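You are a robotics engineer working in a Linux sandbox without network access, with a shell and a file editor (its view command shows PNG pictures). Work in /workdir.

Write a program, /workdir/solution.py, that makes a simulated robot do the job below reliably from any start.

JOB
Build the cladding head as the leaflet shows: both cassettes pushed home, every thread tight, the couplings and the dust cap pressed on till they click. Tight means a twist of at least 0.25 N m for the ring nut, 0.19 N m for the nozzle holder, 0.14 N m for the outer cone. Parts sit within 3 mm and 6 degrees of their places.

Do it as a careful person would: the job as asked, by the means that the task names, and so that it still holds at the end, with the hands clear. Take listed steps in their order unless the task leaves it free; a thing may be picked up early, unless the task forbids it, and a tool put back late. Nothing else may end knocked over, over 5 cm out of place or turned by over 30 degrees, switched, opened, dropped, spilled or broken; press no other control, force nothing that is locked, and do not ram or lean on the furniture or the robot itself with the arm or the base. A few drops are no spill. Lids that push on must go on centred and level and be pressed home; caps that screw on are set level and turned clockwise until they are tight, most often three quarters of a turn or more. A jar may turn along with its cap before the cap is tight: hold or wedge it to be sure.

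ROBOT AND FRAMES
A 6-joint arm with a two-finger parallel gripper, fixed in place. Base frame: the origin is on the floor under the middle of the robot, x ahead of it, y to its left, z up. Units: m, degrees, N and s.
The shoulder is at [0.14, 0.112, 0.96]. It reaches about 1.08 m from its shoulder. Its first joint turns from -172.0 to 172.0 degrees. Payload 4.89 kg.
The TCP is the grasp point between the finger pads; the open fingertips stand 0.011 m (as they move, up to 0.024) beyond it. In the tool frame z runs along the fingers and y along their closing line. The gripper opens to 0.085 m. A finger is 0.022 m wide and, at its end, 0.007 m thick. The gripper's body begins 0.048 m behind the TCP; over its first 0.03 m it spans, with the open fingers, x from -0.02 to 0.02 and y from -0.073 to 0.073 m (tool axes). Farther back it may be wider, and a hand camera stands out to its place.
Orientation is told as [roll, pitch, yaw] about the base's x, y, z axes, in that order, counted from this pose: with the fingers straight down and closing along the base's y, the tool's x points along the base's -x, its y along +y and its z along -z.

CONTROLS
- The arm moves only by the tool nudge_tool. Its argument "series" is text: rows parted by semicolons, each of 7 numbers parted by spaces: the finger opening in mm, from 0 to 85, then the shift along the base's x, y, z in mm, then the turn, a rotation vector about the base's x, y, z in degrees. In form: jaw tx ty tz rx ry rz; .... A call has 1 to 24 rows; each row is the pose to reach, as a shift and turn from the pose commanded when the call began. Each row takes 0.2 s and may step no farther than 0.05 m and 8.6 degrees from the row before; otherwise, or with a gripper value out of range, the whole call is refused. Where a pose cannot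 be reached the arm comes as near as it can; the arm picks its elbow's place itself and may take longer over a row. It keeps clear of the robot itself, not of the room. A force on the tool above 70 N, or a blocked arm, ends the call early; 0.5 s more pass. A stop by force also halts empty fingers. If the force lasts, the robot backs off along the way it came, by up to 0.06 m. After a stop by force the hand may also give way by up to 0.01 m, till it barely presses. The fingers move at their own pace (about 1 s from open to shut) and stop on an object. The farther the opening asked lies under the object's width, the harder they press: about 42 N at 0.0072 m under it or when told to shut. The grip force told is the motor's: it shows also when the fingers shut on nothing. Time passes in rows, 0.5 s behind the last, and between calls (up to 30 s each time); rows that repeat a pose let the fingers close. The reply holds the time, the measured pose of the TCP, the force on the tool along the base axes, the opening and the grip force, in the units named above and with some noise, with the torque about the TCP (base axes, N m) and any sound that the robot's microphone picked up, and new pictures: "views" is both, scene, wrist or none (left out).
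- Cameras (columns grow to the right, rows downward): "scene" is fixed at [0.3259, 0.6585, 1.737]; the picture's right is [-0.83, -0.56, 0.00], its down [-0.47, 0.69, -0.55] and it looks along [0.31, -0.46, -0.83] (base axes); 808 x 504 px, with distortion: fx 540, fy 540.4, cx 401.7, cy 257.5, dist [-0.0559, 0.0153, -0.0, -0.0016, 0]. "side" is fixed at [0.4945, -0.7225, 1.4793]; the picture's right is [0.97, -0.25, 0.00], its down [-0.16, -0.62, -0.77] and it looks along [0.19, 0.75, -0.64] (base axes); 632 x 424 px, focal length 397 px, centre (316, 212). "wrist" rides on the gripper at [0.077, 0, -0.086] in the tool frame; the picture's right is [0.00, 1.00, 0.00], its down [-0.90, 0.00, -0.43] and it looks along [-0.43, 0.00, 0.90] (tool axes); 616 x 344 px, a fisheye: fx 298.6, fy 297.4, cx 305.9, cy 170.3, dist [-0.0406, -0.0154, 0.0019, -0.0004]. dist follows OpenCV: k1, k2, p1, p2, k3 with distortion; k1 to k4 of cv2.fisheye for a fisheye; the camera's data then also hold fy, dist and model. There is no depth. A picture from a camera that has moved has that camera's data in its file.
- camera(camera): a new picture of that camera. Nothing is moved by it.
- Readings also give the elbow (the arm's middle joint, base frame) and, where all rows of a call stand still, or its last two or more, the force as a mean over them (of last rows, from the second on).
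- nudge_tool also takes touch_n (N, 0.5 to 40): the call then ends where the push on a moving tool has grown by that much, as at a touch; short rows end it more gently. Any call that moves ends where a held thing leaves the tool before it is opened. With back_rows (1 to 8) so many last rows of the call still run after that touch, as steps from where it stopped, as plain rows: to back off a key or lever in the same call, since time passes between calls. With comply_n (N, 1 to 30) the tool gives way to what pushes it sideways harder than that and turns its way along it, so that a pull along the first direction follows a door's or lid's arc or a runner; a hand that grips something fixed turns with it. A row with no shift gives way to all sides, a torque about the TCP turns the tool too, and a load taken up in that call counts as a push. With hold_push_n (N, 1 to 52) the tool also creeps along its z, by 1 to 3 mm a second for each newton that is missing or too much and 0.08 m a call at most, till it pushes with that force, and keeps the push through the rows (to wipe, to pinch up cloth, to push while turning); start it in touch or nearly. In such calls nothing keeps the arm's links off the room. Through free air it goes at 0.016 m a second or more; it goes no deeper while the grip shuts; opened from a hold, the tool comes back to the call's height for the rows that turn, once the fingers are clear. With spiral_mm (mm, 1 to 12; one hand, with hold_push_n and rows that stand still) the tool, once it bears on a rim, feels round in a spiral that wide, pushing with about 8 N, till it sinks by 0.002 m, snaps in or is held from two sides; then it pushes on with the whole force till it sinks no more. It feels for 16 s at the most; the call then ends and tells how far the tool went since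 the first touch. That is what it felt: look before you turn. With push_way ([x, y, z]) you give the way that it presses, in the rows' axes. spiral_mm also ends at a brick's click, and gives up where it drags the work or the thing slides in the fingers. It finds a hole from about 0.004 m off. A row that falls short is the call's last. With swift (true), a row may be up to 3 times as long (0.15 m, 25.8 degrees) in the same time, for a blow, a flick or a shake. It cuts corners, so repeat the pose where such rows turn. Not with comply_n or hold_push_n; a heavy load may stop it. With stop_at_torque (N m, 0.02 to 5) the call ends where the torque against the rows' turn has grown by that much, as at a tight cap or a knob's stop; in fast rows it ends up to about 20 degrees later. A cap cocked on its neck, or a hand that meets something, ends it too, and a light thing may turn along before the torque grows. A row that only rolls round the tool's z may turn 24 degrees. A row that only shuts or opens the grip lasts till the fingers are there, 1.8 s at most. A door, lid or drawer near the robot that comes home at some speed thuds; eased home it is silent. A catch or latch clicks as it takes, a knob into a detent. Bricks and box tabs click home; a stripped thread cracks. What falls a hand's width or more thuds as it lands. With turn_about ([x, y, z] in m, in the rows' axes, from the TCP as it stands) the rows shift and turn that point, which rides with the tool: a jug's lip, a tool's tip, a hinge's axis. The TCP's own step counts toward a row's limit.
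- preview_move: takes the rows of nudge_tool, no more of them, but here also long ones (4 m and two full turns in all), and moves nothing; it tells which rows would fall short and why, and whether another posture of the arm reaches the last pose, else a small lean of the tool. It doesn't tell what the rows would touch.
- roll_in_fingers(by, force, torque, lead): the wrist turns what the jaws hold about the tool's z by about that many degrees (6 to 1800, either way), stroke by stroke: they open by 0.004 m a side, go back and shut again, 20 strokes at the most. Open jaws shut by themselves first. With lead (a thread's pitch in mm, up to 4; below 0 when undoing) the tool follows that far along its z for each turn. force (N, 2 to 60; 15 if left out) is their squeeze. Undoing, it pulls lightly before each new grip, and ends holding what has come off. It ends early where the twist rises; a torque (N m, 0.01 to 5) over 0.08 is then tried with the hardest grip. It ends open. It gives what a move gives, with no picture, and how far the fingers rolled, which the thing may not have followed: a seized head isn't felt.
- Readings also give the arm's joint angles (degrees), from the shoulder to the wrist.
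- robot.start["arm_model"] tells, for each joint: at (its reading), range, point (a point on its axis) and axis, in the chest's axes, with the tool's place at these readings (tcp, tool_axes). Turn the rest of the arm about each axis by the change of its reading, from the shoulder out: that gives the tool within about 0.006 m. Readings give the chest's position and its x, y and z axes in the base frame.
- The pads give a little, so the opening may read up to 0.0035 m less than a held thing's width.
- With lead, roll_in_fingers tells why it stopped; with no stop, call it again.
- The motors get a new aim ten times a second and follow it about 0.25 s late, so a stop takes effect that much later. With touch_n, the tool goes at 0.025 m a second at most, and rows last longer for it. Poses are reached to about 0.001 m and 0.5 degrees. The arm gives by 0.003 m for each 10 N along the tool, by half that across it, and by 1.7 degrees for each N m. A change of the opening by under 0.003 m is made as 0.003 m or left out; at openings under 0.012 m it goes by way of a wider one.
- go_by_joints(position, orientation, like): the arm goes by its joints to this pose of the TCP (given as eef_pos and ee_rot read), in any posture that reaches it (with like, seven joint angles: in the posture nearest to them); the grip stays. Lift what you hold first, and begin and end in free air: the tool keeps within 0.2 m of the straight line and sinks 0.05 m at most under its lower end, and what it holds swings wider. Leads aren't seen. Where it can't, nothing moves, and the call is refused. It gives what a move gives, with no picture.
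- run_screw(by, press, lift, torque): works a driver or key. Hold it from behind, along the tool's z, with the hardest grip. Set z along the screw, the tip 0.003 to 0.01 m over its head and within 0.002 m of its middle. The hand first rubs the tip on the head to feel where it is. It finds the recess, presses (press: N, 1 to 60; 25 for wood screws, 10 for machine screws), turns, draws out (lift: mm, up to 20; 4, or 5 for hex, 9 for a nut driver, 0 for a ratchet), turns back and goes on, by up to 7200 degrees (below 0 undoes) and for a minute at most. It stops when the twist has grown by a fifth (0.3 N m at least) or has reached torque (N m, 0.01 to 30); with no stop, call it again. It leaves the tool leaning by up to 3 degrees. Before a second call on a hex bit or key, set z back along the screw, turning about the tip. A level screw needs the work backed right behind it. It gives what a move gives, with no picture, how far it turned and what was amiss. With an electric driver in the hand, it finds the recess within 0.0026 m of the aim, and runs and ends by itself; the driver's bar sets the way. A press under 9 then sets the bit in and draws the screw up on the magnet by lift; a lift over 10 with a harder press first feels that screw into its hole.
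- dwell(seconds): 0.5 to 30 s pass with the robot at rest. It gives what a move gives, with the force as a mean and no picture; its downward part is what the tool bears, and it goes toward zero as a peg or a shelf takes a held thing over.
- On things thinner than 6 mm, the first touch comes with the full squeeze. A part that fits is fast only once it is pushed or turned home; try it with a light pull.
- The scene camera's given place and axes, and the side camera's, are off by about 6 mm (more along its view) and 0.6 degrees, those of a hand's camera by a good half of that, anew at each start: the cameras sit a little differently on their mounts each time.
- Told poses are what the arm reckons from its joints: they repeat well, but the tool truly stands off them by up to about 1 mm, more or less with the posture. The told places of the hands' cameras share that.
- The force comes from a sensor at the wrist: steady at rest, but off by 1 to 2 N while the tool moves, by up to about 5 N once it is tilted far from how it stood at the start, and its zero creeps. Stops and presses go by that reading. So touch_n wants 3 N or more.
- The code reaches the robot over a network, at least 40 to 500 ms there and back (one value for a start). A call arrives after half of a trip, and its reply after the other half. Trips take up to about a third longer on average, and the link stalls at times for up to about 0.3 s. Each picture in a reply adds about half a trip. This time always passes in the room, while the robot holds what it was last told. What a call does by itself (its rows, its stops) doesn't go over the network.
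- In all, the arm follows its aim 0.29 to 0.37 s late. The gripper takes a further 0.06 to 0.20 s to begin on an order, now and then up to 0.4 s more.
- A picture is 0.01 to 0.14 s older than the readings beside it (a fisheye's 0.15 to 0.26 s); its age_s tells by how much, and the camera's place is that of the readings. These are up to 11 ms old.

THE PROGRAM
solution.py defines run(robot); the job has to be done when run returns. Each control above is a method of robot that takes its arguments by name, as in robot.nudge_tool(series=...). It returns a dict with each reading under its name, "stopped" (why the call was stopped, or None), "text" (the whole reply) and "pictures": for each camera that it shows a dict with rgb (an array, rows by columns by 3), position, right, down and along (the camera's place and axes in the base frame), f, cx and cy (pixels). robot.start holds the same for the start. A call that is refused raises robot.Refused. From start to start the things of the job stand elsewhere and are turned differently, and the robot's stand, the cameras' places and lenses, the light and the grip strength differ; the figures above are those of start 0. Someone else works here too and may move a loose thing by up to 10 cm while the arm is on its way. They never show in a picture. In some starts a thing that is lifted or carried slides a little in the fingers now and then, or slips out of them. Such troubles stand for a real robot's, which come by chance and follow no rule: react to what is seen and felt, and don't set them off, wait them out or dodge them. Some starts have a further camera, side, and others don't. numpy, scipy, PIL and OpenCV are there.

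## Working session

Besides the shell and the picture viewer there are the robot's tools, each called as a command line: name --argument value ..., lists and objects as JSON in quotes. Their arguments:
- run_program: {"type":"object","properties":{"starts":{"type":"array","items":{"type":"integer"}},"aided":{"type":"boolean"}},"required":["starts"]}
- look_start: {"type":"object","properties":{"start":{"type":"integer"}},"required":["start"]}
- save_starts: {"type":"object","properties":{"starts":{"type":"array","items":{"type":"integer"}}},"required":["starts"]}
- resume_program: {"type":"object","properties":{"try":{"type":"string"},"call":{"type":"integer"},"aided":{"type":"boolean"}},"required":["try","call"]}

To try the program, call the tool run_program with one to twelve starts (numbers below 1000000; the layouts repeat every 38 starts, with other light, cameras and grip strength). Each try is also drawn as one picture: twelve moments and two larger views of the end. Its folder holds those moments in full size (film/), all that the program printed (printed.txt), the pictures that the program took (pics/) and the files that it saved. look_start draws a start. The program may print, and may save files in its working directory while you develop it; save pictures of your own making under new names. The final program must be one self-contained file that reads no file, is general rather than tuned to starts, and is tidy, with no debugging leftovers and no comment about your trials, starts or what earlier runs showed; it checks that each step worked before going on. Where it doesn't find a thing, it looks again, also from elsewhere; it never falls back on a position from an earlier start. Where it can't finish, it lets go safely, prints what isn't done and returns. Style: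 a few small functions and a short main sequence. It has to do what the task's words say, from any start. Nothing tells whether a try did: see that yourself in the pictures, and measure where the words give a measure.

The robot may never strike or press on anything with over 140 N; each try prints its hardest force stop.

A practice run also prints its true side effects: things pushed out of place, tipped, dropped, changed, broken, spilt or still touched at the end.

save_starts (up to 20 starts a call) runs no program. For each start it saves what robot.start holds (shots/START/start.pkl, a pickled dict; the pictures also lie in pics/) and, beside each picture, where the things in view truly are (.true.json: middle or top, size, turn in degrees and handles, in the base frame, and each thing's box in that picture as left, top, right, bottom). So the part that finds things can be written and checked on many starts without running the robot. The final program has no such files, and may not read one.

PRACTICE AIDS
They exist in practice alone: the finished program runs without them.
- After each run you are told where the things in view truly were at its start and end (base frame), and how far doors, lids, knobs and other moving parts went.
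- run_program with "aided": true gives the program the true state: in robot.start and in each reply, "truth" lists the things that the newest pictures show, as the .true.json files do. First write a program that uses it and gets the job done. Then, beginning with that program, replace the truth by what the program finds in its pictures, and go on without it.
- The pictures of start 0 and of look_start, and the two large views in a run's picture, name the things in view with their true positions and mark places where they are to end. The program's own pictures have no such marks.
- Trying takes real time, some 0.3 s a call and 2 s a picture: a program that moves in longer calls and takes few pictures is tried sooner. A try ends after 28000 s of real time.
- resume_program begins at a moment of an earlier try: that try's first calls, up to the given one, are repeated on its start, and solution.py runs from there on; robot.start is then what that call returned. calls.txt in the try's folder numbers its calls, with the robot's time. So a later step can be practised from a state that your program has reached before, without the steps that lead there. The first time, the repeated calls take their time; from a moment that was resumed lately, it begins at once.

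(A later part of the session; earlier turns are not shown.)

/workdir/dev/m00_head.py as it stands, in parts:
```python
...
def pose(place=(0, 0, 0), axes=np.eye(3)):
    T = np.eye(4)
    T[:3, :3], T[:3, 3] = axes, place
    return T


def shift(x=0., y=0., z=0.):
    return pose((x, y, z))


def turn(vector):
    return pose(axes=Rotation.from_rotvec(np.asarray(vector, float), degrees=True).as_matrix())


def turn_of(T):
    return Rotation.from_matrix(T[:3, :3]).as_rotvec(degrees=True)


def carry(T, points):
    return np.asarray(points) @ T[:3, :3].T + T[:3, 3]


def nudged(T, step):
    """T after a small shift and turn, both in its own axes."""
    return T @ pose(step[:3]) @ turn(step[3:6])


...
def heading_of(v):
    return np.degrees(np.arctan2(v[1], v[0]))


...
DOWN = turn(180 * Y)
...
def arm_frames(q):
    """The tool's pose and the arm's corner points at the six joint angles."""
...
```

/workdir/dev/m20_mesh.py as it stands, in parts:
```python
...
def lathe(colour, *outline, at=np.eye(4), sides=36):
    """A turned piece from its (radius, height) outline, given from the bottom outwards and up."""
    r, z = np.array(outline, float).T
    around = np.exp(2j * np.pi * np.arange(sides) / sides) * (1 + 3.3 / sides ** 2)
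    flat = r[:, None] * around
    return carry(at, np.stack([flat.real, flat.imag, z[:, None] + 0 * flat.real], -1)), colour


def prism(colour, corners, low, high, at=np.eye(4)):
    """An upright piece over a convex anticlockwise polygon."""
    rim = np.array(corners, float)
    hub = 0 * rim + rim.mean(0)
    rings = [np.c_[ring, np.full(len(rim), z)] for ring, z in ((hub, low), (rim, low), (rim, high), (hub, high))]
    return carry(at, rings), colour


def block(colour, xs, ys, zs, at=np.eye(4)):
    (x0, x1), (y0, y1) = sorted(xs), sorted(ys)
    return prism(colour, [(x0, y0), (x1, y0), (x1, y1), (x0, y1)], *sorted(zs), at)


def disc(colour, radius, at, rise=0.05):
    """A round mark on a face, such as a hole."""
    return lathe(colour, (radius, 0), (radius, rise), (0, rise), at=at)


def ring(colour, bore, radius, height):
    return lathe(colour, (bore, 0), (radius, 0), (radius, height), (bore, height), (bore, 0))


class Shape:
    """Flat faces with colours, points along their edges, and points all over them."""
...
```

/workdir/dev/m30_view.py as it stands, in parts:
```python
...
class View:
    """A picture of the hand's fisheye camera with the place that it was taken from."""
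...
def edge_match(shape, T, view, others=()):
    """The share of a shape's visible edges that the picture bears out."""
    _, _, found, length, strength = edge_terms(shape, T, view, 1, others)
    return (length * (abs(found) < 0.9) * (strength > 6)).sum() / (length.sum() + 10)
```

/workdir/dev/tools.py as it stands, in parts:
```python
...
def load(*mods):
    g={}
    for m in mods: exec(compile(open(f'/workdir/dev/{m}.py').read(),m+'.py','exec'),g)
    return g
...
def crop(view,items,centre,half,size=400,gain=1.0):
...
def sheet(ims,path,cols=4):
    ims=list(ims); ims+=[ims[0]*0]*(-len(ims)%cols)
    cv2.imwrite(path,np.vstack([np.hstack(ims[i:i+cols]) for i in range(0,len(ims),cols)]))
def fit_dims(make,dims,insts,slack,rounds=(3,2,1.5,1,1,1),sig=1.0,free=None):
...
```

View /workdir/v/a.png

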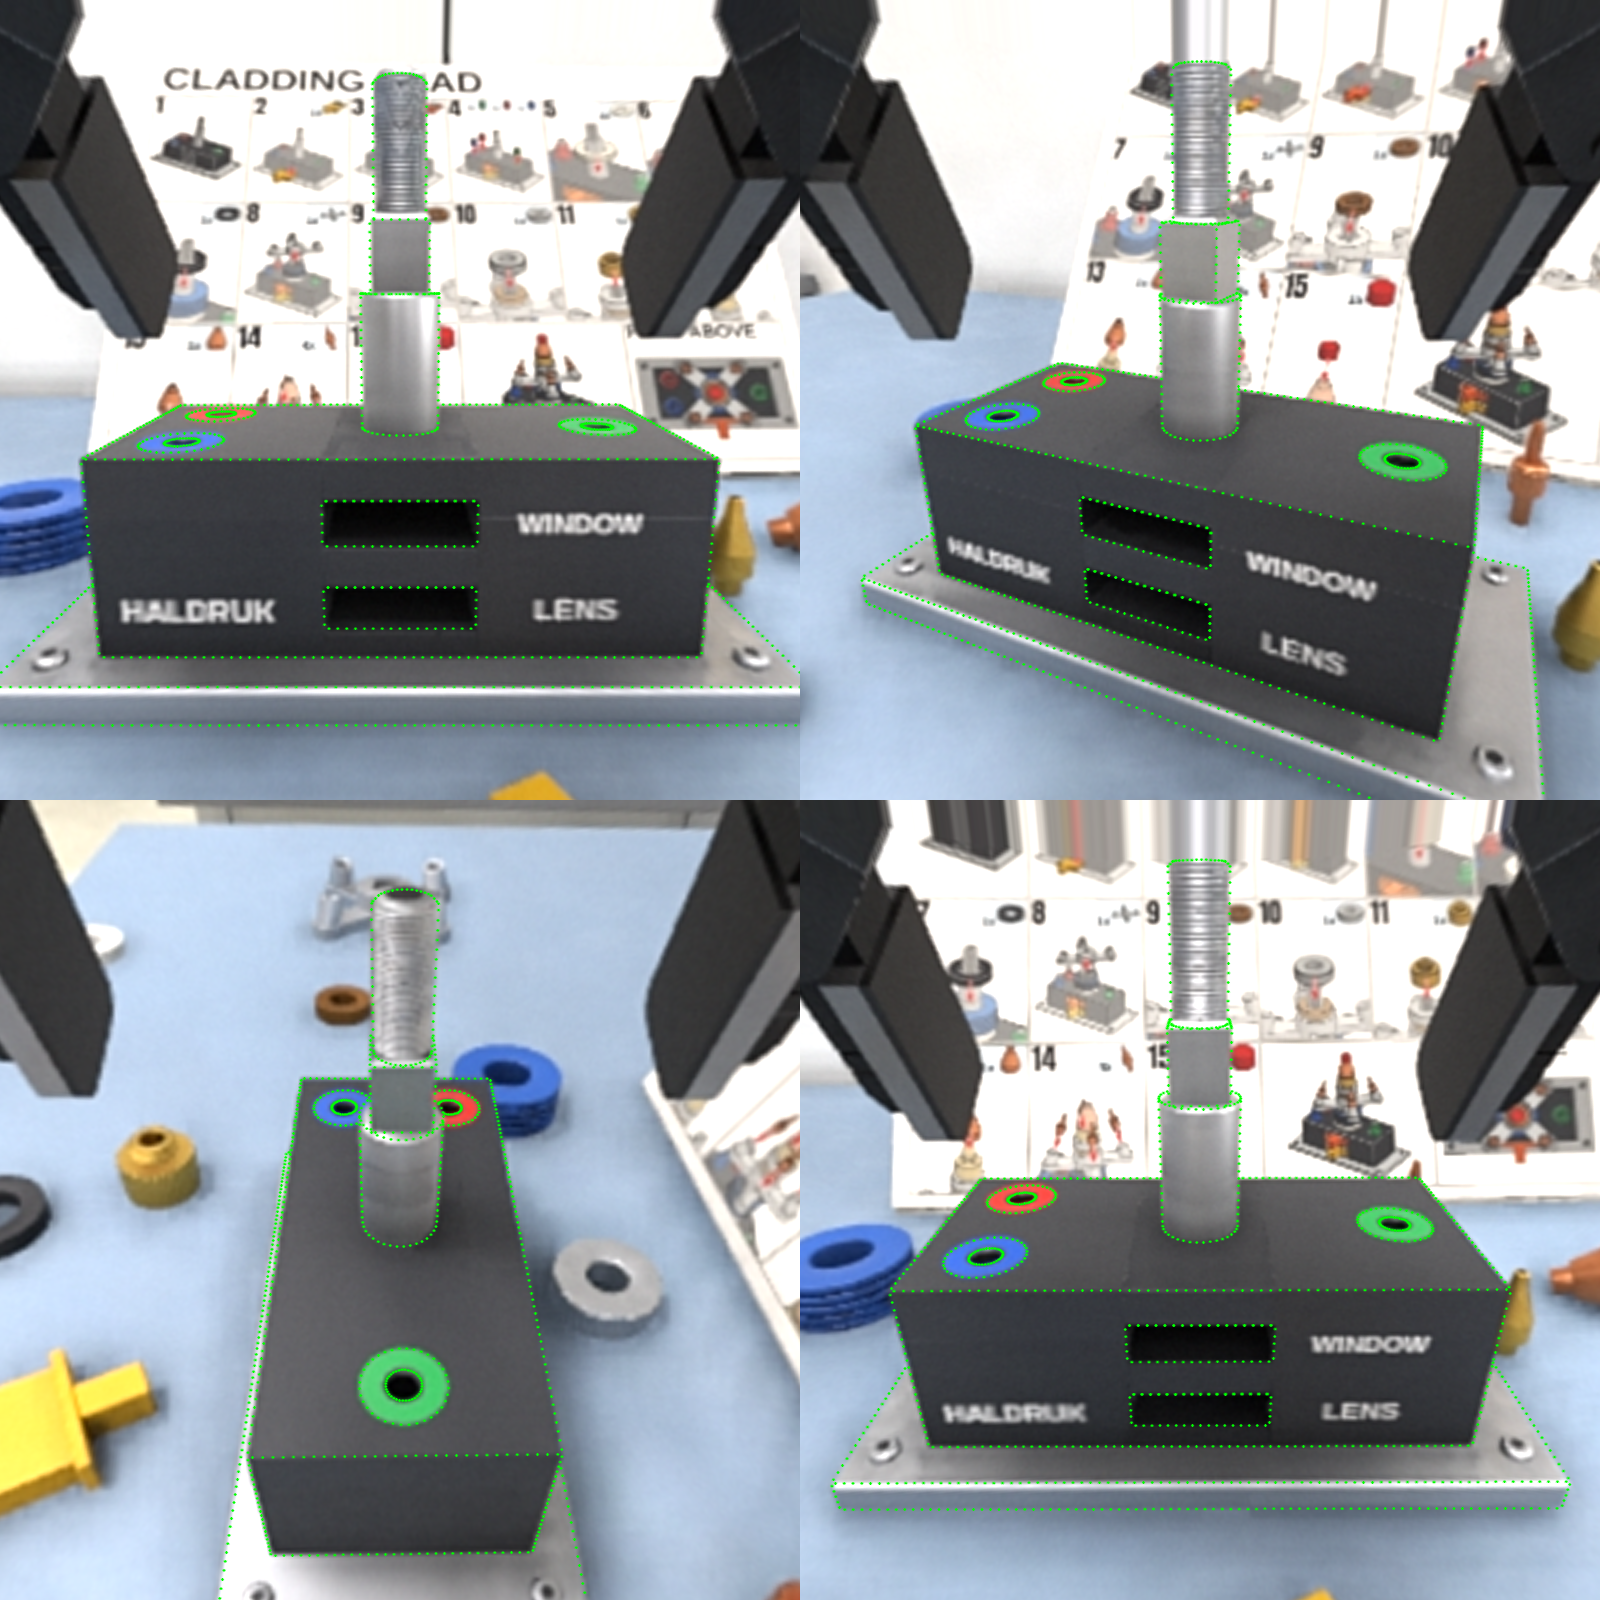

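```bash
cd /workdir/dev; cat > /tmp/g.py <<'EOF'
import sys; sys.path.insert(0,'/workdir/dev')
from tools import *
import inspect
D=nudged(np.eye(4),np.array([-0.28,-1.02,4.8,-0.052,0.081,0.128]))
L=pickle.load(open('/workdir/runs/007_start0/log.pkl','rb'))
def VV(t): return [View(l['pic'],85,D) for l in L if l['tag']==t]
out=[]
def go(make,insts,half,slack=(2,2,.1,.05,.05,.05),show=(0,),pre=None,**kw):
    dims={k:float(p.default) for k,p in inspect.signature(make).parameters.items()}
    sh=make(**dims); insts=[[fit(sh,T,V,np.array(pre or slack)*[3,3,1,1,1,1],reaches=(10,8,6,4,3,2)),V] for T,V in insts]
    print(make.__name__,end=': '); dims,sh=fit_dims(make,dims,insts,np.array(slack),**kw)
    for T,V in insts: print('    ',T[:3,3],T[:3,2],heading_of(T[:3,0]).round(1),np.array([edge_match(sh,T,v) for v in V]))
    T,V=insts[0]
    for k in show: out.append(crop(V[k],[(sh,T)],carry(T,sh.centre),half))
def at(x,y,yaw=0): return shift(x,y,740)@turn(yaw*Z)
def lying(x,y,z,head,tilt,mid): return shift(x,y,740+z)@turn(head*Z)@turn(tilt*Y)@shift(z=-mid)
def coupling(r1=3.9,z1=14,r2=7.9,z2=34,r3=4.3,z3=41,c=0.8): return Shape(lathe('a',(0,0),(r1-c,0),(r1,c),(r1,z1),(r2,z1),(r2,z2),(r3,z2),(r3,z3-c),(r3-c,z3),(0,z3)),spacing=1)
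go(coupling,[(lying(672,-369,8,156,90,20.5),VV('red')),(lying(630,-19,8,186,90,20.5),VV('blue'))],30,(1,1,.3,2,2,3),show=(1,))
def cap(r=10.3,h=14,c=1): return Shape(lathe('a',(0,0),(r,0),(r,h-c),(r-c,h),(0,h)),spacing=1)
go(cap,[(at(624,-262),VV('cap'))],20)
def jet(r1=3.8,z1=13,r2=7,z2=25,r3=5.5,z3=27,r4=3.3,z4=39,r5=1.9,z5=47): return Shape(lathe('a',(0,0),(r1,0),(r1,z1),(r2,z1),(r2,z2),(r3,z3),(r4,z3),(r4,z4),(r5,z5),(0,z5)),spacing=1)
go(jet,[(at(638,-178),VV('jet')),(at(707,8),VV('jet2'))],30,show=(1,))
def inner(r1=4.6,z1=6,r2=8,z2=12,r3=2.7,z3=36): return Shape(lathe('a',(0,0),(r1,0),(r1,z1),(r2,z1),(r2,z2),(r3,z3),(0,z3)),spacing=1)
go(inner,[(at(844,32),VV('inner'))],25,show=(1,))
def holder(r1=16.5,z1=20,r2=10,z2=28,c=1,b=5.2): return Shape(lathe('a',(0,0),(r1,0),(r1,z1),(r2,z1),(r2,z2-c),(r2-c,z2),(b,z2),(b,z2-7),(0,z2-7)),spacing=1)
go(holder,[(at(713,246),VV('holder'))],28,show=(1,))
def outer(r1=16,z1=12,r2=7.5,z2=31,r3=5.3,z3=36,b=10.6,d=9): return Shape(lathe('a',(0,d),(b,d),(b,0),(r1,0),(r1,z1),(r2,z2),(r3,z2),(r3,z3),(0,z3)),spacing=1)
go(outer,[(lying(878,-28,13.5,100,112,18),VV('outer'))],30,(2,2,1,4,4,5),show=(0,1,2))
def rings(b,r,h):
    def rng(b=b,r=r,h=h): return Shape(ring('a',b,r,h),spacing=1)
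    return rng
go(rings(12.4,23,10),[(at(650,216),VV('spacer'))],32,show=())
go(rings(12.4,26,10),[(at(611,493),VV('insul'))],32,show=())
go(rings(12.4,28,22),[(at(884,306),VV('jacket'))],34,show=())
go(rings(8.4,18,10),[(at(795,409),VV('diff'))],32,show=())
go(rings(8.4,21,14),[(at(908,173),VV('nut'))],32)
def cassette(w=20,l=60,h=12,c=1.5,fw=25,ft=4,fh=15,hw=6.5,hl=26,hh=14,h0=0,lx=42,lr=15.5): return Shape(prism('a',[(0,-w),(l-c,-w),(l,c-w),(l,w-c),(l-c,w),(0,w)],0,h),block('a',(-ft,0),(-fw,fw),(0,fh)),block('a',(-hl,-ft),(-hw,hw),(h0,hh)),disc('b',lr,shift(lx,0,h)),spacing=1)
go(cassette,[(at(700,108,207)@shift(-17),VV('lens')),(at(652,-73,185)@shift(-17),VV('window'))],50,(1,1,.1,.05,.05,1),show=(0,1,2))
def carrier(hr=22,hh=20,sq=9,aw=10,ah=9,al=57,er=11,sx=55.5,sz=28,st=10,sr=8.7,sb=4.6):
    ps=[lathe('a',(0,0),(hr,0),(hr,hh),(0,hh)),block('b',(-sq,sq),(-sq,sq),(hh,hh+.05))]
    for k in range(4):
        A=turn((45+90*k)*Z); S=A@shift(sx,0,sz)@turn(-st*Y)
        ps+=[block('a',(18,al),(-aw,aw),(0,ah-.02),A),lathe('a',(0,0),(er,0),(er,ah),(0,ah),at=A@shift(al)),lathe('a',(0,-22),(sr,-22),(sr,0),(0,0),at=S),disc('b',sb,S)]
    return Shape(*ps,spacing=1.5)
go(carrier,[(at(822,566,86),VV('carrier'))],78,(1,1,.1,.05,.05,1),show=(0,1,2,3),sig=3,rounds=(4,3,3,2,1.5,1,1))
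sheet(out,'/workdir/v/a.png',4)
EOF
time python3 /tmp/g.py
```

```text
coupling: r1=3.97 z1=14.14? r2=7.89 z2=33.94? r3=4.51 z3=40.56? c=1.23?
     [ 690.94 -379.11  748.54] [-0.91  0.42 -0.01] -6.4 [0.81 0.81 0.75]
     [650.19 -17.69 748.14] [-0.99 -0.1  -0.  ] 13.3 [0.81 0.72]
cap: r=9.71 h=13.95? c=1.00?
     [ 626.12 -262.02  740.  ] [0. 0. 1.] 0.0 [0.93 0.88 0.92]
jet: r1=3.85 z1=14.04? r2=7.20 z2=25.74? r3=5.46? z3=27.02? r4=3.16 z4=39.26? r5=1.89 z5=47.19?
     [ 637.54 -179.56  740.06] [0. 0. 1.] -0.0 [0.64 0.65 0.61]
     [710.46   6.28 740.01] [ 0. -0.  1.] 0.0 [0.75]
inner: r1=4.00? z1=5.69? r2=8.02 z2=12.26? r3=2.42 z3=35.94?
     [844.75  30.49 740.01] [-0. -0.  1.] -0.0 [0.54 0.64]
holder: r1=16.95 z1=19.99 r2=9.99 z2=27.91 c=0.94? b=5.57
     [717.48 241.6  740.22] [-0. -0.  1.] -0.0 [0.74 0.82 0.79]
outer: r1=15.48 z1=11.89? r2=7.67? z2=30.96? r3=4.99? z3=36.26? b=10.49 d=9.72?
     [878.45 -42.8  758.47] [ 0.02  0.96 -0.28] -78.6 [0.19 0.33 0.38 0.36]
rng: b=12.56 r=22.94 h=9.57
     [651.03 214.99 740.05] [-0. -0.  1.] 0.0 [0.84 0.88]
rng: b=12.41 r=25.95 h=9.94
     [611.02 492.18 740.13] [ 0. -0.  1.] 0.0 [0.64 0.77 0.85]
rng: b=12.52 r=28.19 h=20.95?
     [884.71 304.35 739.98] [-0.  0.  1.] 0.0 [0.95]
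rng: b=8.62 r=17.89 h=9.93
     [795.67 407.98 740.12] [ 0. -0.  1.] 0.0 [0.89 0.92]
rng: b=8.71 r=20.88 h=14.14
     [908.11 171.24 740.03] [ 0. -0.  1.] -0.0 [0.74 0.72]
cassette: w=20.06 l=59.79 h=12.10 c=1.15? fw=25.01 ft=2.97 fh=15.07 hw=6.83 hl=25.80 hh=14.45 h0=0.67 lx=42.04 lr=15.72
     [717.48 115.65 740.53] [-0.  0.  1.] -153.2 [0.78 0.68 0.62]
     [668.79 -72.91 740.24] [0. 0. 1.] -175.2 [0.52 0.75 0.77]
carrier: hr=21.90 hh=18.17 sq=9.77 aw=11.00 ah=9.61 al=56.11 er=12.42 sx=54.75 sz=27.66 st=10.79? sr=7.63 sb=5.07
     [821.82 564.15 740.23] [0. 0. 1.] 86.0 [0.47 0.44 0.46 0.47]
real	0m13.676s
user	0m15.710s
sys	0m0.174s
```

View /workdir/v/a.png

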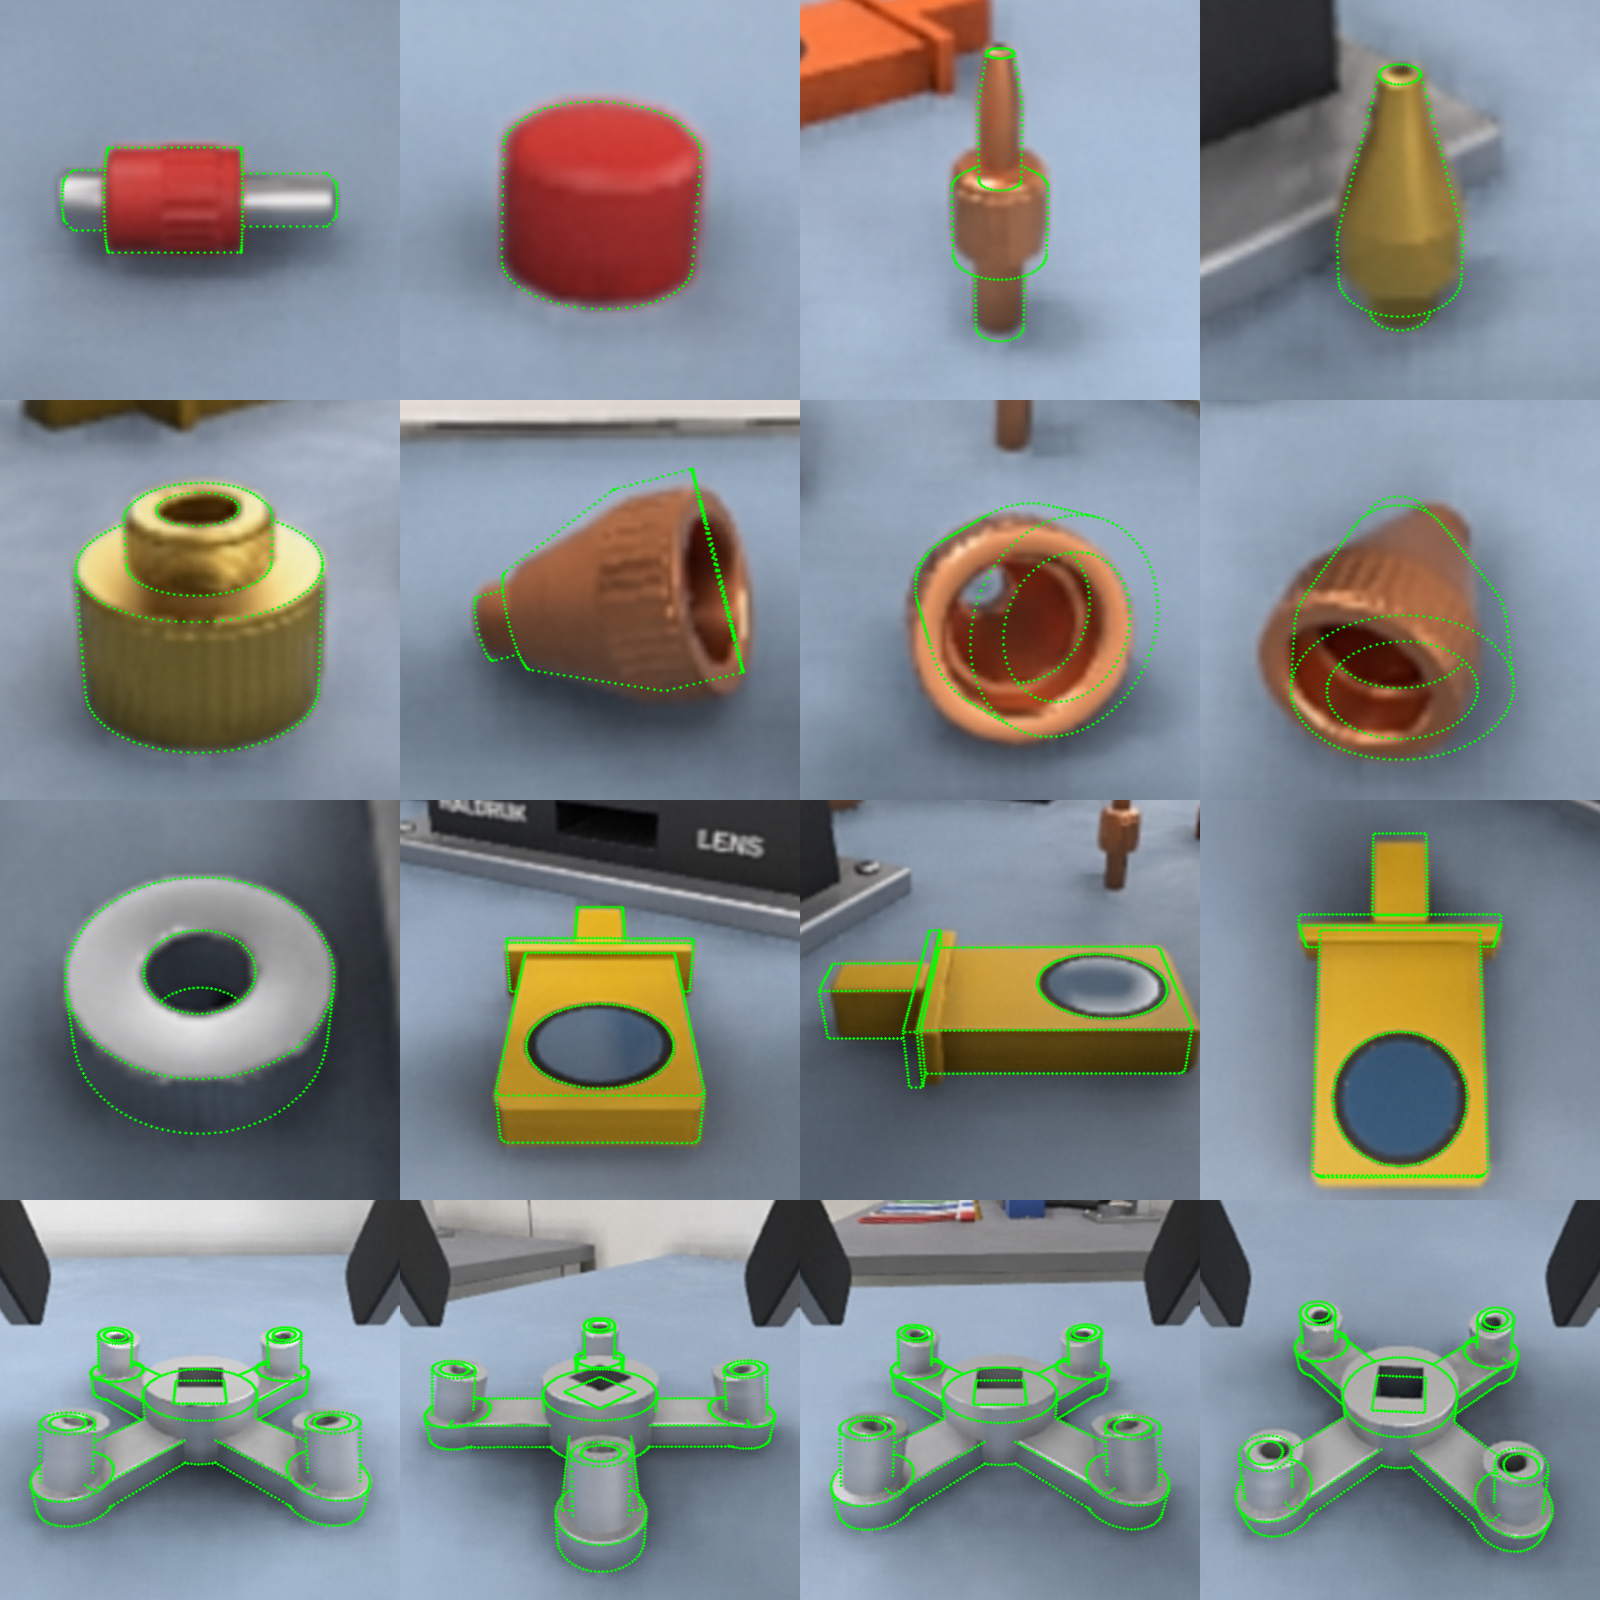

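```bash
cd /workdir/dev; python3 - <<'EOF'
s=open('/tmp/g.py').read()
head=s[:s.index('def coupling')]
open('/tmp/gh.py','w').write(head)
EOF
cat /tmp/gh.py > /tmp/g.py; cat >> /tmp/g.py <<'EOF'
def jet(r1=3.85,z1=14,z1b=15.5,r2=7.1,z2=27,r3=5.3,z3=29,r4=3.2,z4=40,r5=1.8,z5=48): return Shape(lathe('a',(0,0),(r1,0),(r1,z1),(r2-1.5,z1),(r2,z1b),(r2,z2),(r3,z3),(r4,z3),(r4,z4),(r5,z5),(0,z5)),spacing=1)
go(jet,[(at(637.5,-179.5),VV('jet')),(at(710.4,6.3),VV('jet2'))],30,show=(0,1),sig=3,rounds=(3,2,2,1.5,1.5,1,1,1))
def inner(r1=4.6,z1=6,r1b=6.3,z1b=6.2,z1c=10,r2=8,z2=14,r3=2.5,z3=36): return Shape(lathe('a',(0,0),(r1,0),(r1,z1),(r1b,z1b),(r2,z1c),(r2,z2),(r3,z3),(0,z3)),spacing=1)
go(inner,[(at(844.7,30.5),VV('inner'))],25,show=(0,1),sig=3,rounds=(3,2,2,1.5,1.5,1,1,1))
def outer(r1=15.5,z1=11,r2=7.5,z2=29,r3=5.2,z3=35,b=10.5,d=9): return Shape(lathe('a',(0,d),(b,d),(b,0),(r1,0),(r1,z1),(r2,z2),(r3,z2),(r3,z3),(0,z3)),spacing=1)
sh=outer(); V=VV('outer'); best=[]
for x in (872,876):
  for y in (-24,-28):
    for h in (70,80):
        T=fit(sh,lying(x,y,12,h,112,17),V,np.array([5,5,3,10,10,10]),reaches=(10,8,6,4,3,2)); best.append((sum(edge_match(sh,T,v) for v in V),T))
T=max(best,key=lambda b:b[0])[1]
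go(outer,[(T,V)],30,(2,2,1,4,4,5),show=(0,1,2,3),sig=3,rounds=(3,2,2,1.5,1.5,1,1,1))
def cassette(w=20,l=60,h=12,c=1.5,fw=25,ft=4,fh=15,hw=7,hl=26,hh=14,h0=0.5,lx=38.5,lr=15.7): return Shape(prism('a',[(0,-w),(l-c,-w),(l,c-w),(l,w-c),(l-c,w),(0,w)],0,h),block('a',(-ft,0),(-fw,fw),(0,fh)),block('a',(-hl,-ft),(-hw,hw),(h0,hh)),disc('b',lr,shift(lx,0,h)),spacing=1)
go(cassette,[(at(717.48,115.65,-153.2)@shift(3.3),VV('lens')),(at(668.8,-72.9,-175.2)@shift(2),VV('window'))],50,(1,1,.1,.05,.05,1),show=(0,1,2),sig=3,rounds=(4,3,2,2,1.5,1,1))
def carrier(hr=22,hh=22,sq=9,aw=10.5,ah=9,al=56.5,er=12,sx=54.5,sz=28.5,st=12,sr=9,sb=4.6):
    ps=[lathe('a',(0,0),(hr,0),(hr,hh),(0,hh)),block('b',(-sq,sq),(-sq,sq),(hh,hh+.05))]
    for k in range(4):
        A=turn((45+90*k)*Z); S=A@shift(sx,0,sz)@turn(-st*Y)
        ps+=[block('a',(18,al),(-aw,aw),(0,ah-.02),A),lathe('a',(0,0),(er,0),(er,ah),(0,ah),at=A@shift(al)),lathe('a',(0,-22),(sr,-22),(sr,0),(0,0),at=S),disc('b',sb,S)]
    return Shape(*ps,spacing=1.5)
go(carrier,[(at(821.8,564.15,86),VV('carrier'))],78,(1,1,.1,.05,.05,1),show=(),sig=3,rounds=(3,3,2,2,1.5,1,1))
sheet(out,'/workdir/v/a.png',4)
EOF
sed -i 's/    for k in show: out.append/    global last; last=(sh,T,V)\n    for k in show: out.append/' /tmp/g.py
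cat >> /tmp/g.py <<'EOF'
sh,T,V=last
a=cv2.imread('/workdir/v/a.png'); b=np.hstack([crop(V[k],[(sh,T)],carry(T,sh.centre),78,800)[150:750] for k in (1,3)]); cv2.imwrite('/workdir/v/a.png',np.vstack([a,b]))
EOF
time python3 /tmp/g.py
```

```text
jet: r1=3.78 z1=14.91? z1b=16.76? r2=7.17 z2=26.92? r3=6.80 z3=28.84 r4=3.12 z4=40.52? r5=1.72? z5=47.99?
     [ 637.57 -179.56  740.06] [-0.  0.  1.] -0.0 [0.8  0.81 0.76]
     [708.12   6.27 740.  ] [-0. -0.  1.] 0.0 [0.8]
inner: r1=3.95? z1=6.00? r1b=7.47? z1b=8.03? z1c=10.39? r2=7.93 z2=15.49? r3=1.87 z3=36.65?
     [844.63  30.43 740.04] [-0. -0.  1.] 0.0 [0.84 0.85]
outer: r1=14.96 z1=10.54? r2=8.03? z2=29.62? r3=5.65? z3=36.83? b=10.33 d=10.23?
     [872.22 -41.31 758.55] [ 0.35  0.88 -0.33] -87.9 [0.82 0.79 0.75 0.75]
cassette: w=20.05 l=58.22 h=12.07 c=2.24? fw=24.66 ft=4.38 fh=14.66 hw=6.83 hl=27.10 hh=14.39 h0=0.61 lx=38.23 lr=15.74
     [714.01 113.91 740.56] [0. 0. 1.] -153.2 [0.71 0.9  0.98]
     [667.46 -73.04 740.41] [-0. -0.  1.] -175.1 [0.74 0.92 0.97]
carrier: hr=22.10 hh=23.72 sq=8.65 aw=10.98 ah=9.18 al=55.90 er=12.59 sx=54.42 sz=28.51 st=15.04? sr=8.88 sb=4.04
     [821.78 564.1  740.73] [0. 0. 1.] 86.1 [0.58 0.64 0.55 0.62]
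real	0m12.689s
user	0m14.869s
sys	0m0.180s
```

View /workdir/v/a.png

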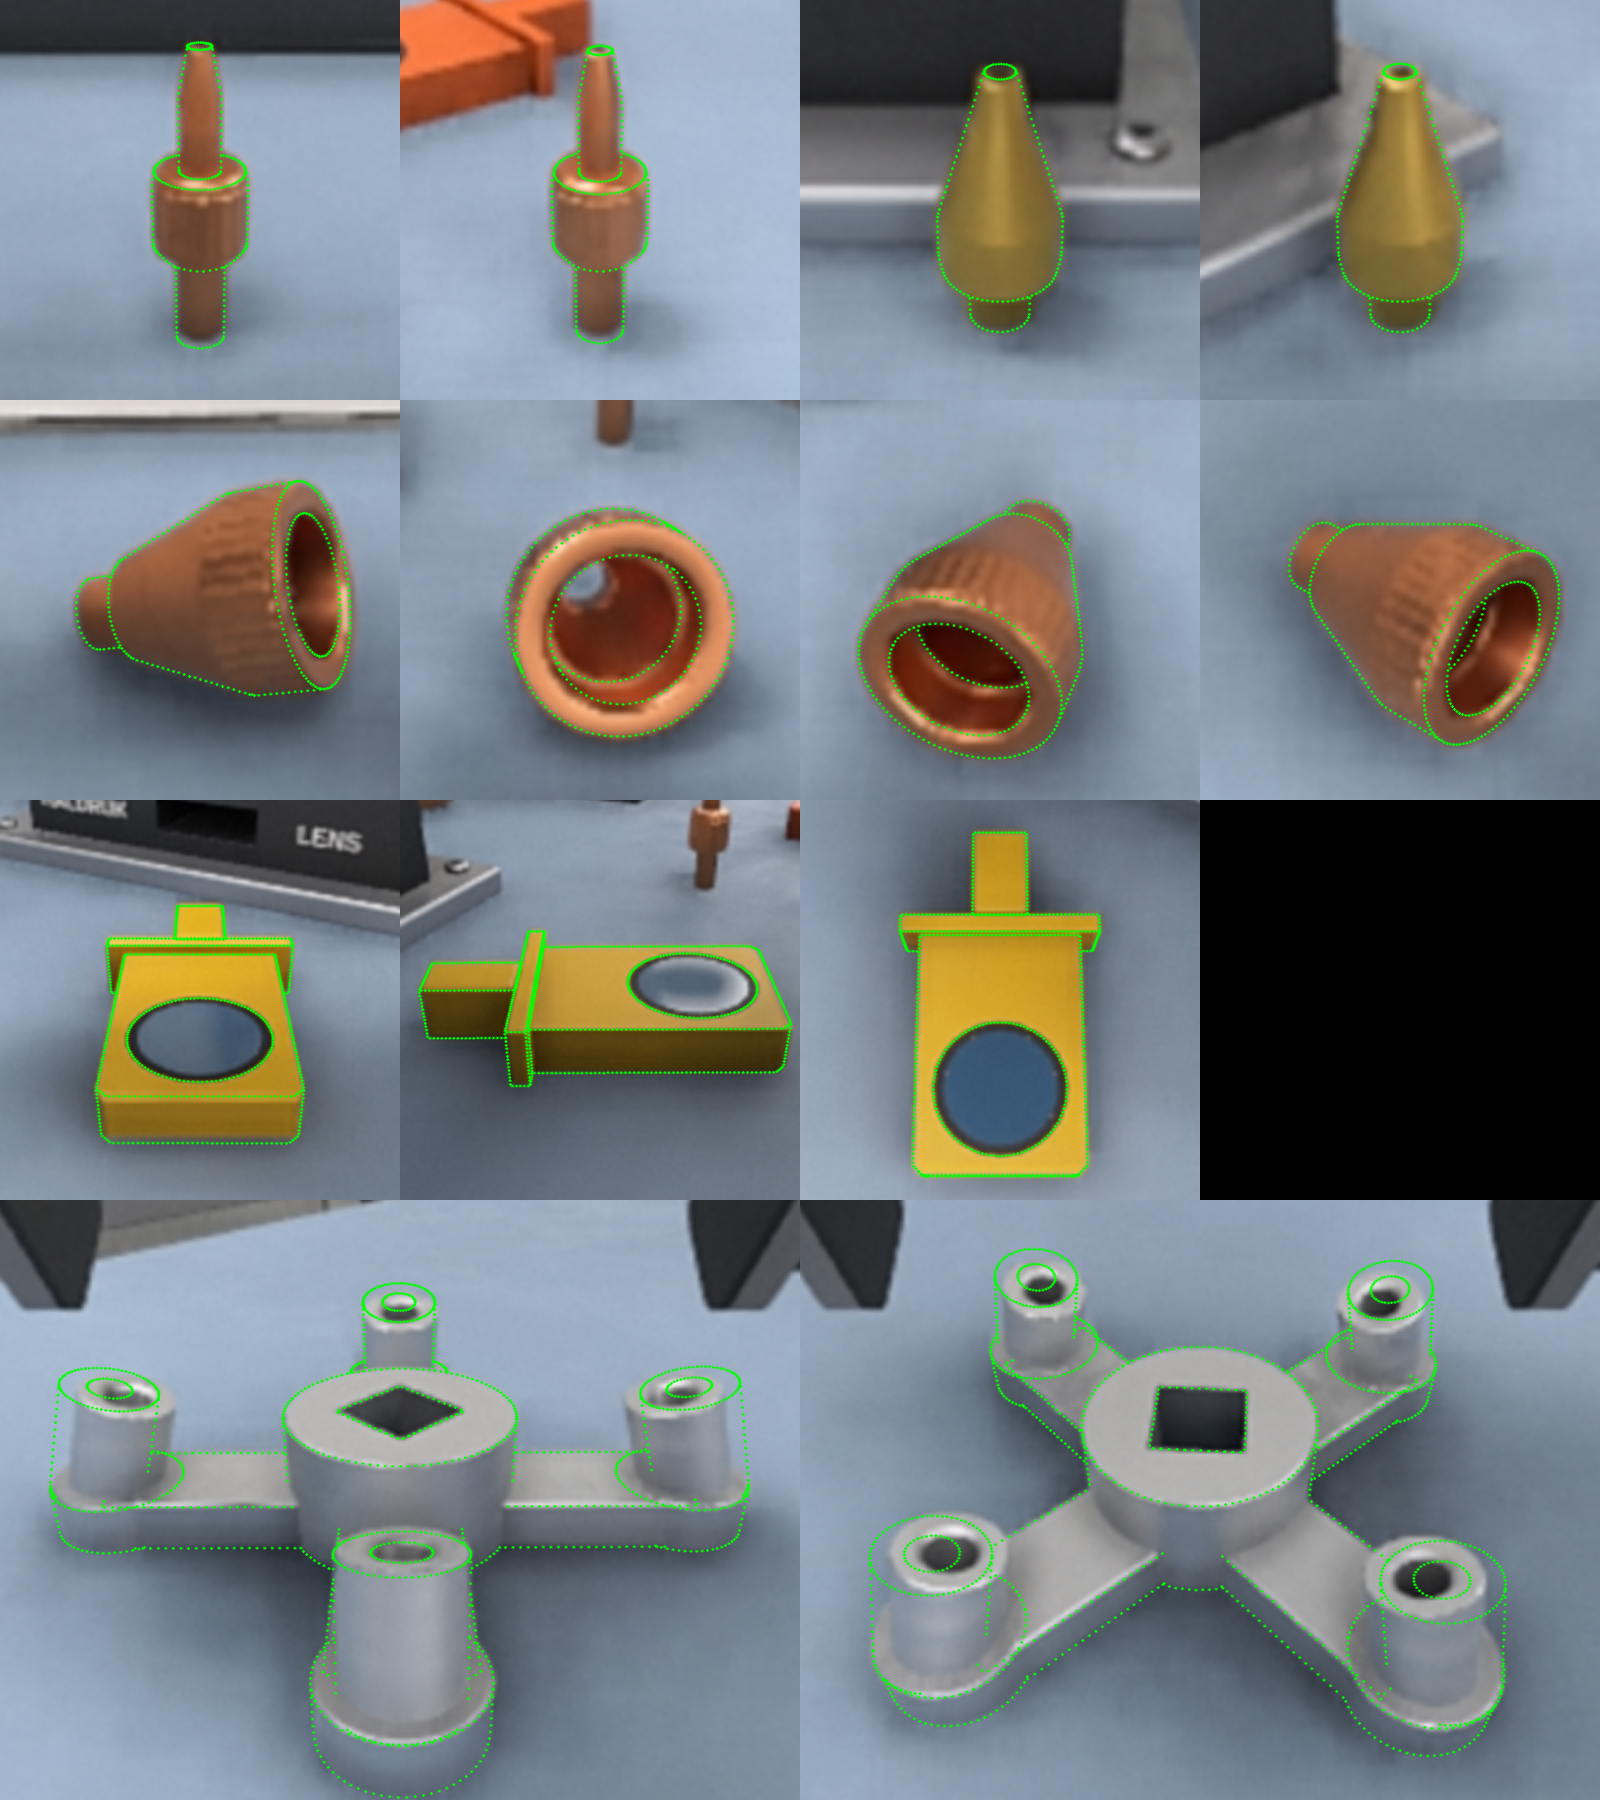

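```bash
cd /workdir/dev; cat /tmp/gh.py > /tmp/g.py; cat >> /tmp/g.py <<'EOF'
def carrier(hr=22,hh=24.2,sq=8.7,aw=11,ah=10,al=56,er=12.3,sx=51.8,sz=27.7,st=15,sr=9,sb=4.4):
    ps=[lathe('a',(0,0),(hr,0),(hr,hh),(0,hh)),block('b',(-sq,sq),(-sq,sq),(hh,hh+.05))]
    for k in range(4):
        A=turn((45+90*k)*Z); S=A@shift(sx,0,sz)@turn(-st*Y)
        ps+=[prism('a',[(18,-aw),(al-5.5,-aw)]+[(al+er*np.cos(a),er*np.sin(a)) for a in np.radians(np.arange(-100,101,20))]+[(al-5.5,aw),(18,aw)],0,ah,A),lathe('a',(0,-22),(sr,-22),(sr,0),(0,0),at=S),disc('b',sb,S)]
    return Shape(*ps,spacing=1.5)
go(carrier,[(at(821.8,564.15,86),VV('carrier'))],78,(1,1,.01,.05,.05,1),show=(),sig=3,rounds=(3,2,2,1.5,1,1))
Ms=[]
for l in L:
    r=l['r']; T=pose(np.array(r['eef_pos'])*1000,Rotation.from_euler('xyz',r['ee_rot'],degrees=True).as_matrix())@DOWN
    M=inv(T)@View(l['pic']).told; Ms.append(np.r_[M[:3,3],turn_of(M@inv(turn(-25.5*Y)@turn(90*Z)))])
Ms=np.array(Ms); print(np.round(Ms.mean(0),3).tolist(),Ms.std(0))
M=shift(77,0,-86)@turn(-25.5*Y)@turn(90*Z)
def tip(g): return 24.4-57.2+np.sqrt(57.2**2-(g/2-6)**2)
for l in L[:7:2]:
    v=View(l['pic'],85,D); T=v.told@inv(M); g=l['r']['finger_gap']*1000
    sh=Shape(*[block('a',(-11,11),(s*g/2,s*(g/2+7)),(tip(g)-37.5,tip(g))) for s in (1,-1)])
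    out.append(crop(v,[(sh,T)],carry(T,[0,0,0]),70,800,2)[130:670])
sheet(out,'/workdir/v/a.png',2)
EOF
time python3 /tmp/g.py
```

```text
carrier: hr=22.10 hh=24.47 sq=8.63 aw=11.03 ah=9.91 al=55.87 er=12.67 sx=51.51 sz=27.48 st=14.62? sr=8.96 sb=4.38
     [821.76 564.05 740.  ] [0. 0. 1.] 86.0 [0.74 0.77 0.74 0.77]
[77.26, -0.759, -86.371, 0.042, -0.047, 0.04] [0.61 0.69 0.39 0.05 0.05 0.04]
real	0m5.267s
user	0m6.857s
sys	0m0.167s
```

View /workdir/v/a.png

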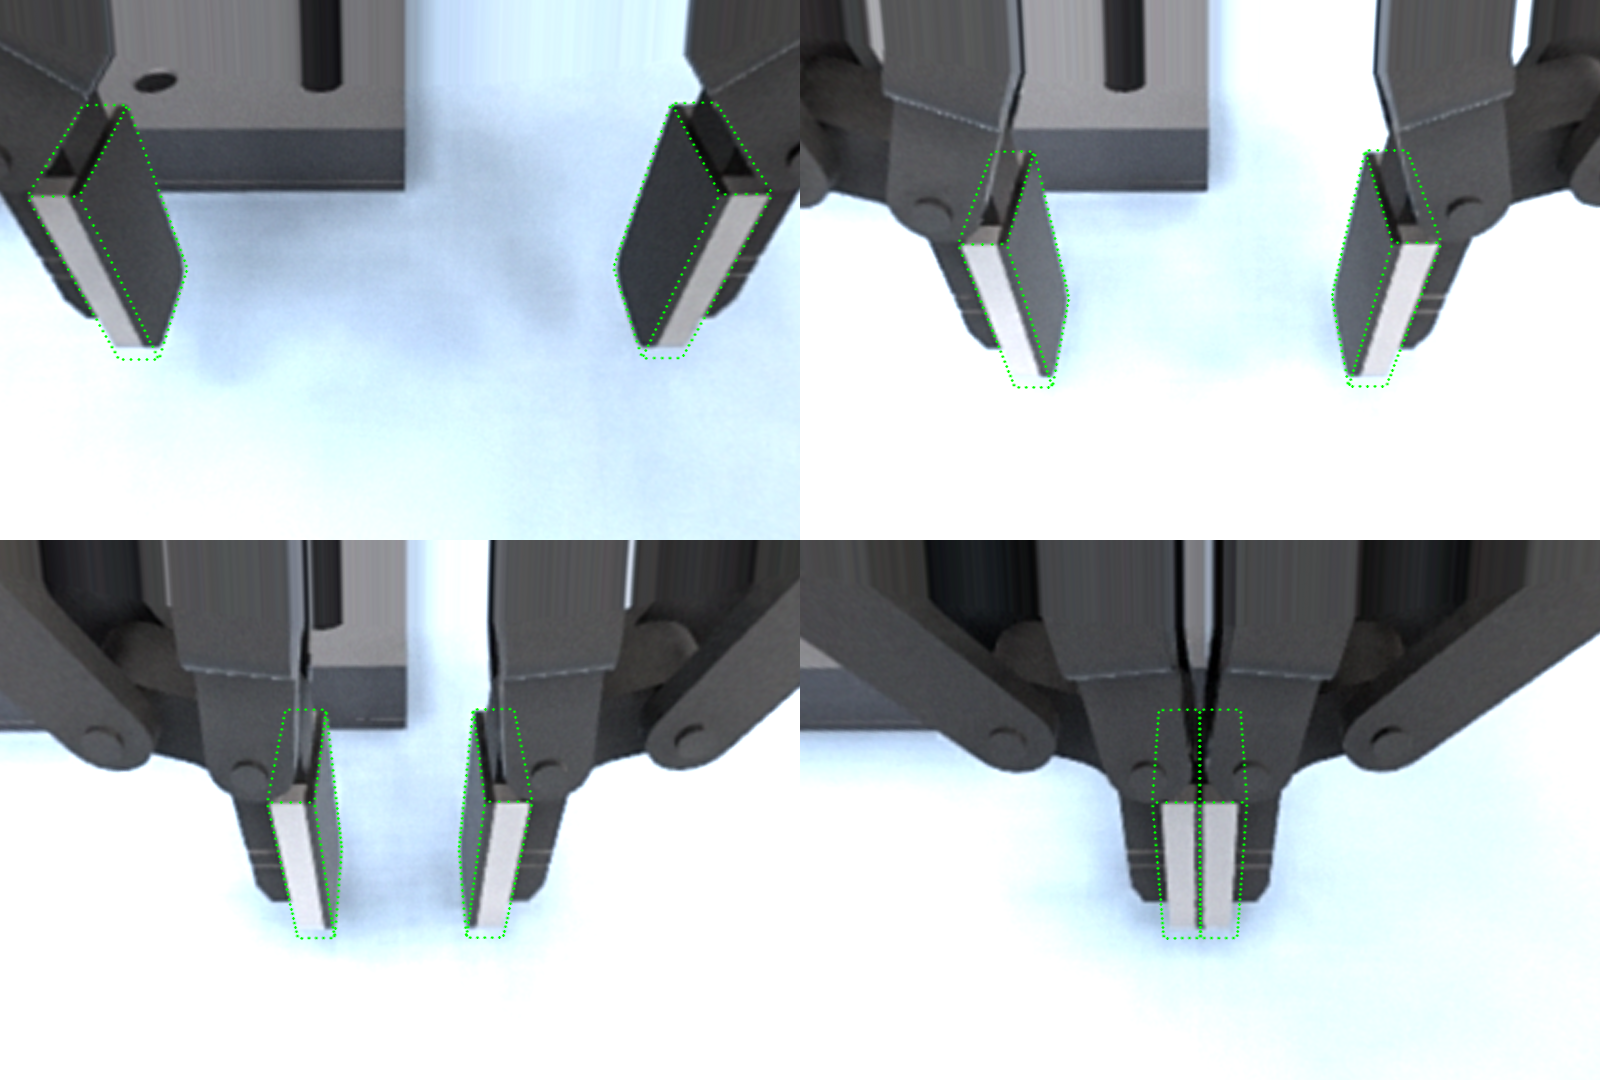

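```bash
cd /workdir/dev; cat /tmp/gh.py > /tmp/g.py; cat >> /tmp/g.py <<'EOF'
M=shift(77,0,-86)@turn(-25.5*Y)@turn(90*Z)
A=[];b=[]
for i,l in enumerate(L):
    r=l['r']; T=pose(np.array(r['eef_pos'])*1000,Rotation.from_euler('xyz',r['ee_rot'],degrees=True).as_matrix())@DOWN
    T2=View(l['pic']).told@inv(M); F=arm_frames(np.delete(r['joint angles'],2))[0]
    if i%3==0: print(l['tag'],T[:3,3],r['ee_rot'],'cam-tool',T2[:3,3]-T[:3,3],turn_of(T2@inv(T)),'fk-tool',F[:3,3]-T[:3,3])
    A.append(np.c_[T2[:3,:3],np.eye(3)]); b.append(T2[:3,3]-T[:3,3])
A=np.concatenate(A); b=np.concatenate(b); x=np.linalg.lstsq(A,b,rcond=None)[0]; print(x,(b-A@x).reshape(-1,3).std(0))
EOF
time python3 /tmp/g.py
```

```text
jaw [ 720.3 -270.7  772. ] [0.0, -0.1, 0.0] cam-tool [-0.08 -1.26  0.39] [-0.04 -0.12 -0.07] fk-tool [-0.43  0.49 -0.56]
jaw [ 719.7 -270.4  771.8] [-0.3, 0.3, 0.0] cam-tool [-0.2  -1.4   0.04] [-0.03 -0.1  -0.08] fk-tool [-0.18 -0.14 -0.7 ]
jaw [ 719.8 -270.7  771.9] [-0.1, -0.2, 0.0] cam-tool [-0.01 -1.36  0.34] [-0.01 -0.12 -0.07] fk-tool [0.34 0.32 0.41]
red [ 676.9 -356.2  823.1] [0.1, 10.8, 66.1] cam-tool [ 0.03 -1.16  0.01] [-0.01 -0.05 -0.07] fk-tool [-0.2  -0.59  0.08]
cap [ 626.6 -244.6  823.2] [0.0, 5.9, 0.0] cam-tool [-0.09 -1.5   0.18] [ 0.03 -0.03 -0.04] fk-tool [-0.23 -0.25  0.32]
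jet [ 637.8 -178.1  840.2] [-0.1, 0.7, -60.0] cam-tool [-0.43 -1.35  0.28] [ 0.   -0.03 -0.01] fk-tool [0.04 0.19 0.02]
green [ 586.9 -164.4  810.1] [0.2, -14.0, 85.8] cam-tool [-0.27 -1.42  0.09] [ 0.   -0.06 -0.04] fk-tool [ 0.28 -0.21  0.16]
window [664.8 -72.8 822. ] [-0.1, 10.9, -0.1] cam-tool [-0.24 -1.37  0.36] [ 0.04 -0.07 -0.09] fk-tool [-0.49  0.06 -0.4 ]
jet2 [673.8   8.5 817.6] [-0.1, -36.2, 0.2] cam-tool [-0.35 -1.62  0.59] [ 0.01 -0.06  0.01] fk-tool [-0.37  0.59 -0.24]
lens [711.4 114.3 822.1] [0.0, 10.8, 26.9] cam-tool [ 0.06 -1.35  0.12] [-0.03 -0.04 -0.03] fk-tool [0.53 0.17 0.52]
holder [720.5 248.1 827.6] [0.2, 5.9, 0.0] cam-tool [-0.16 -1.12  0.37] [-0.   -0.11 -0.01] fk-tool [-0.22  0.52  0.18]
insul [577.6 492.9 799.2] [0.2, -36.2, -0.1] cam-tool [ 0.07 -1.29  0.47] [-0.05 -0.1  -0.03] fk-tool [ 0.   -0.28 -0.88]
diff [761.6 409.6 798.9] [0.3, -36.3, -0.2] cam-tool [-0.09 -1.67  0.46] [ 0.03 -0.09 -0.02] fk-tool [ 0.14 -0.48 -0.64]
carrier [796.3 544.3 808.4] [0.0, -36.3, 41.0] cam-tool [-0.06 -1.44  0.6 ] [ 0.01 -0.07 -0.04] fk-tool [ 0.9  -0.53  0.97]
jacket [877.4 309.3 827. ] [0.2, -4.2, -30.1] cam-tool [ 0.   -1.4   0.33] [-0.04 -0.1  -0.11] fk-tool [-0.4   0.49 -0.79]
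inner [843.5   6.1 815.4] [0.2, -29.0, 90.1] cam-tool [-0.17 -1.36  0.22] [ 0.01 -0.08 -0.04] fk-tool [ 0.33 -0.06  0.7 ]
outer [855.9 -43.6 810.9] [0.0, -32.4, 60.0] cam-tool [-0.06 -1.24  0.46] [-0.02 -0.05 -0.04] fk-tool [-0.35 -0.27 -0.26]
[-0.2  -0.07 -0.24 -0.22 -1.29  0.06] [0.19 0.15 0.16]
real	0m0.390s
user	0m0.529s
sys	0m0.041s
```

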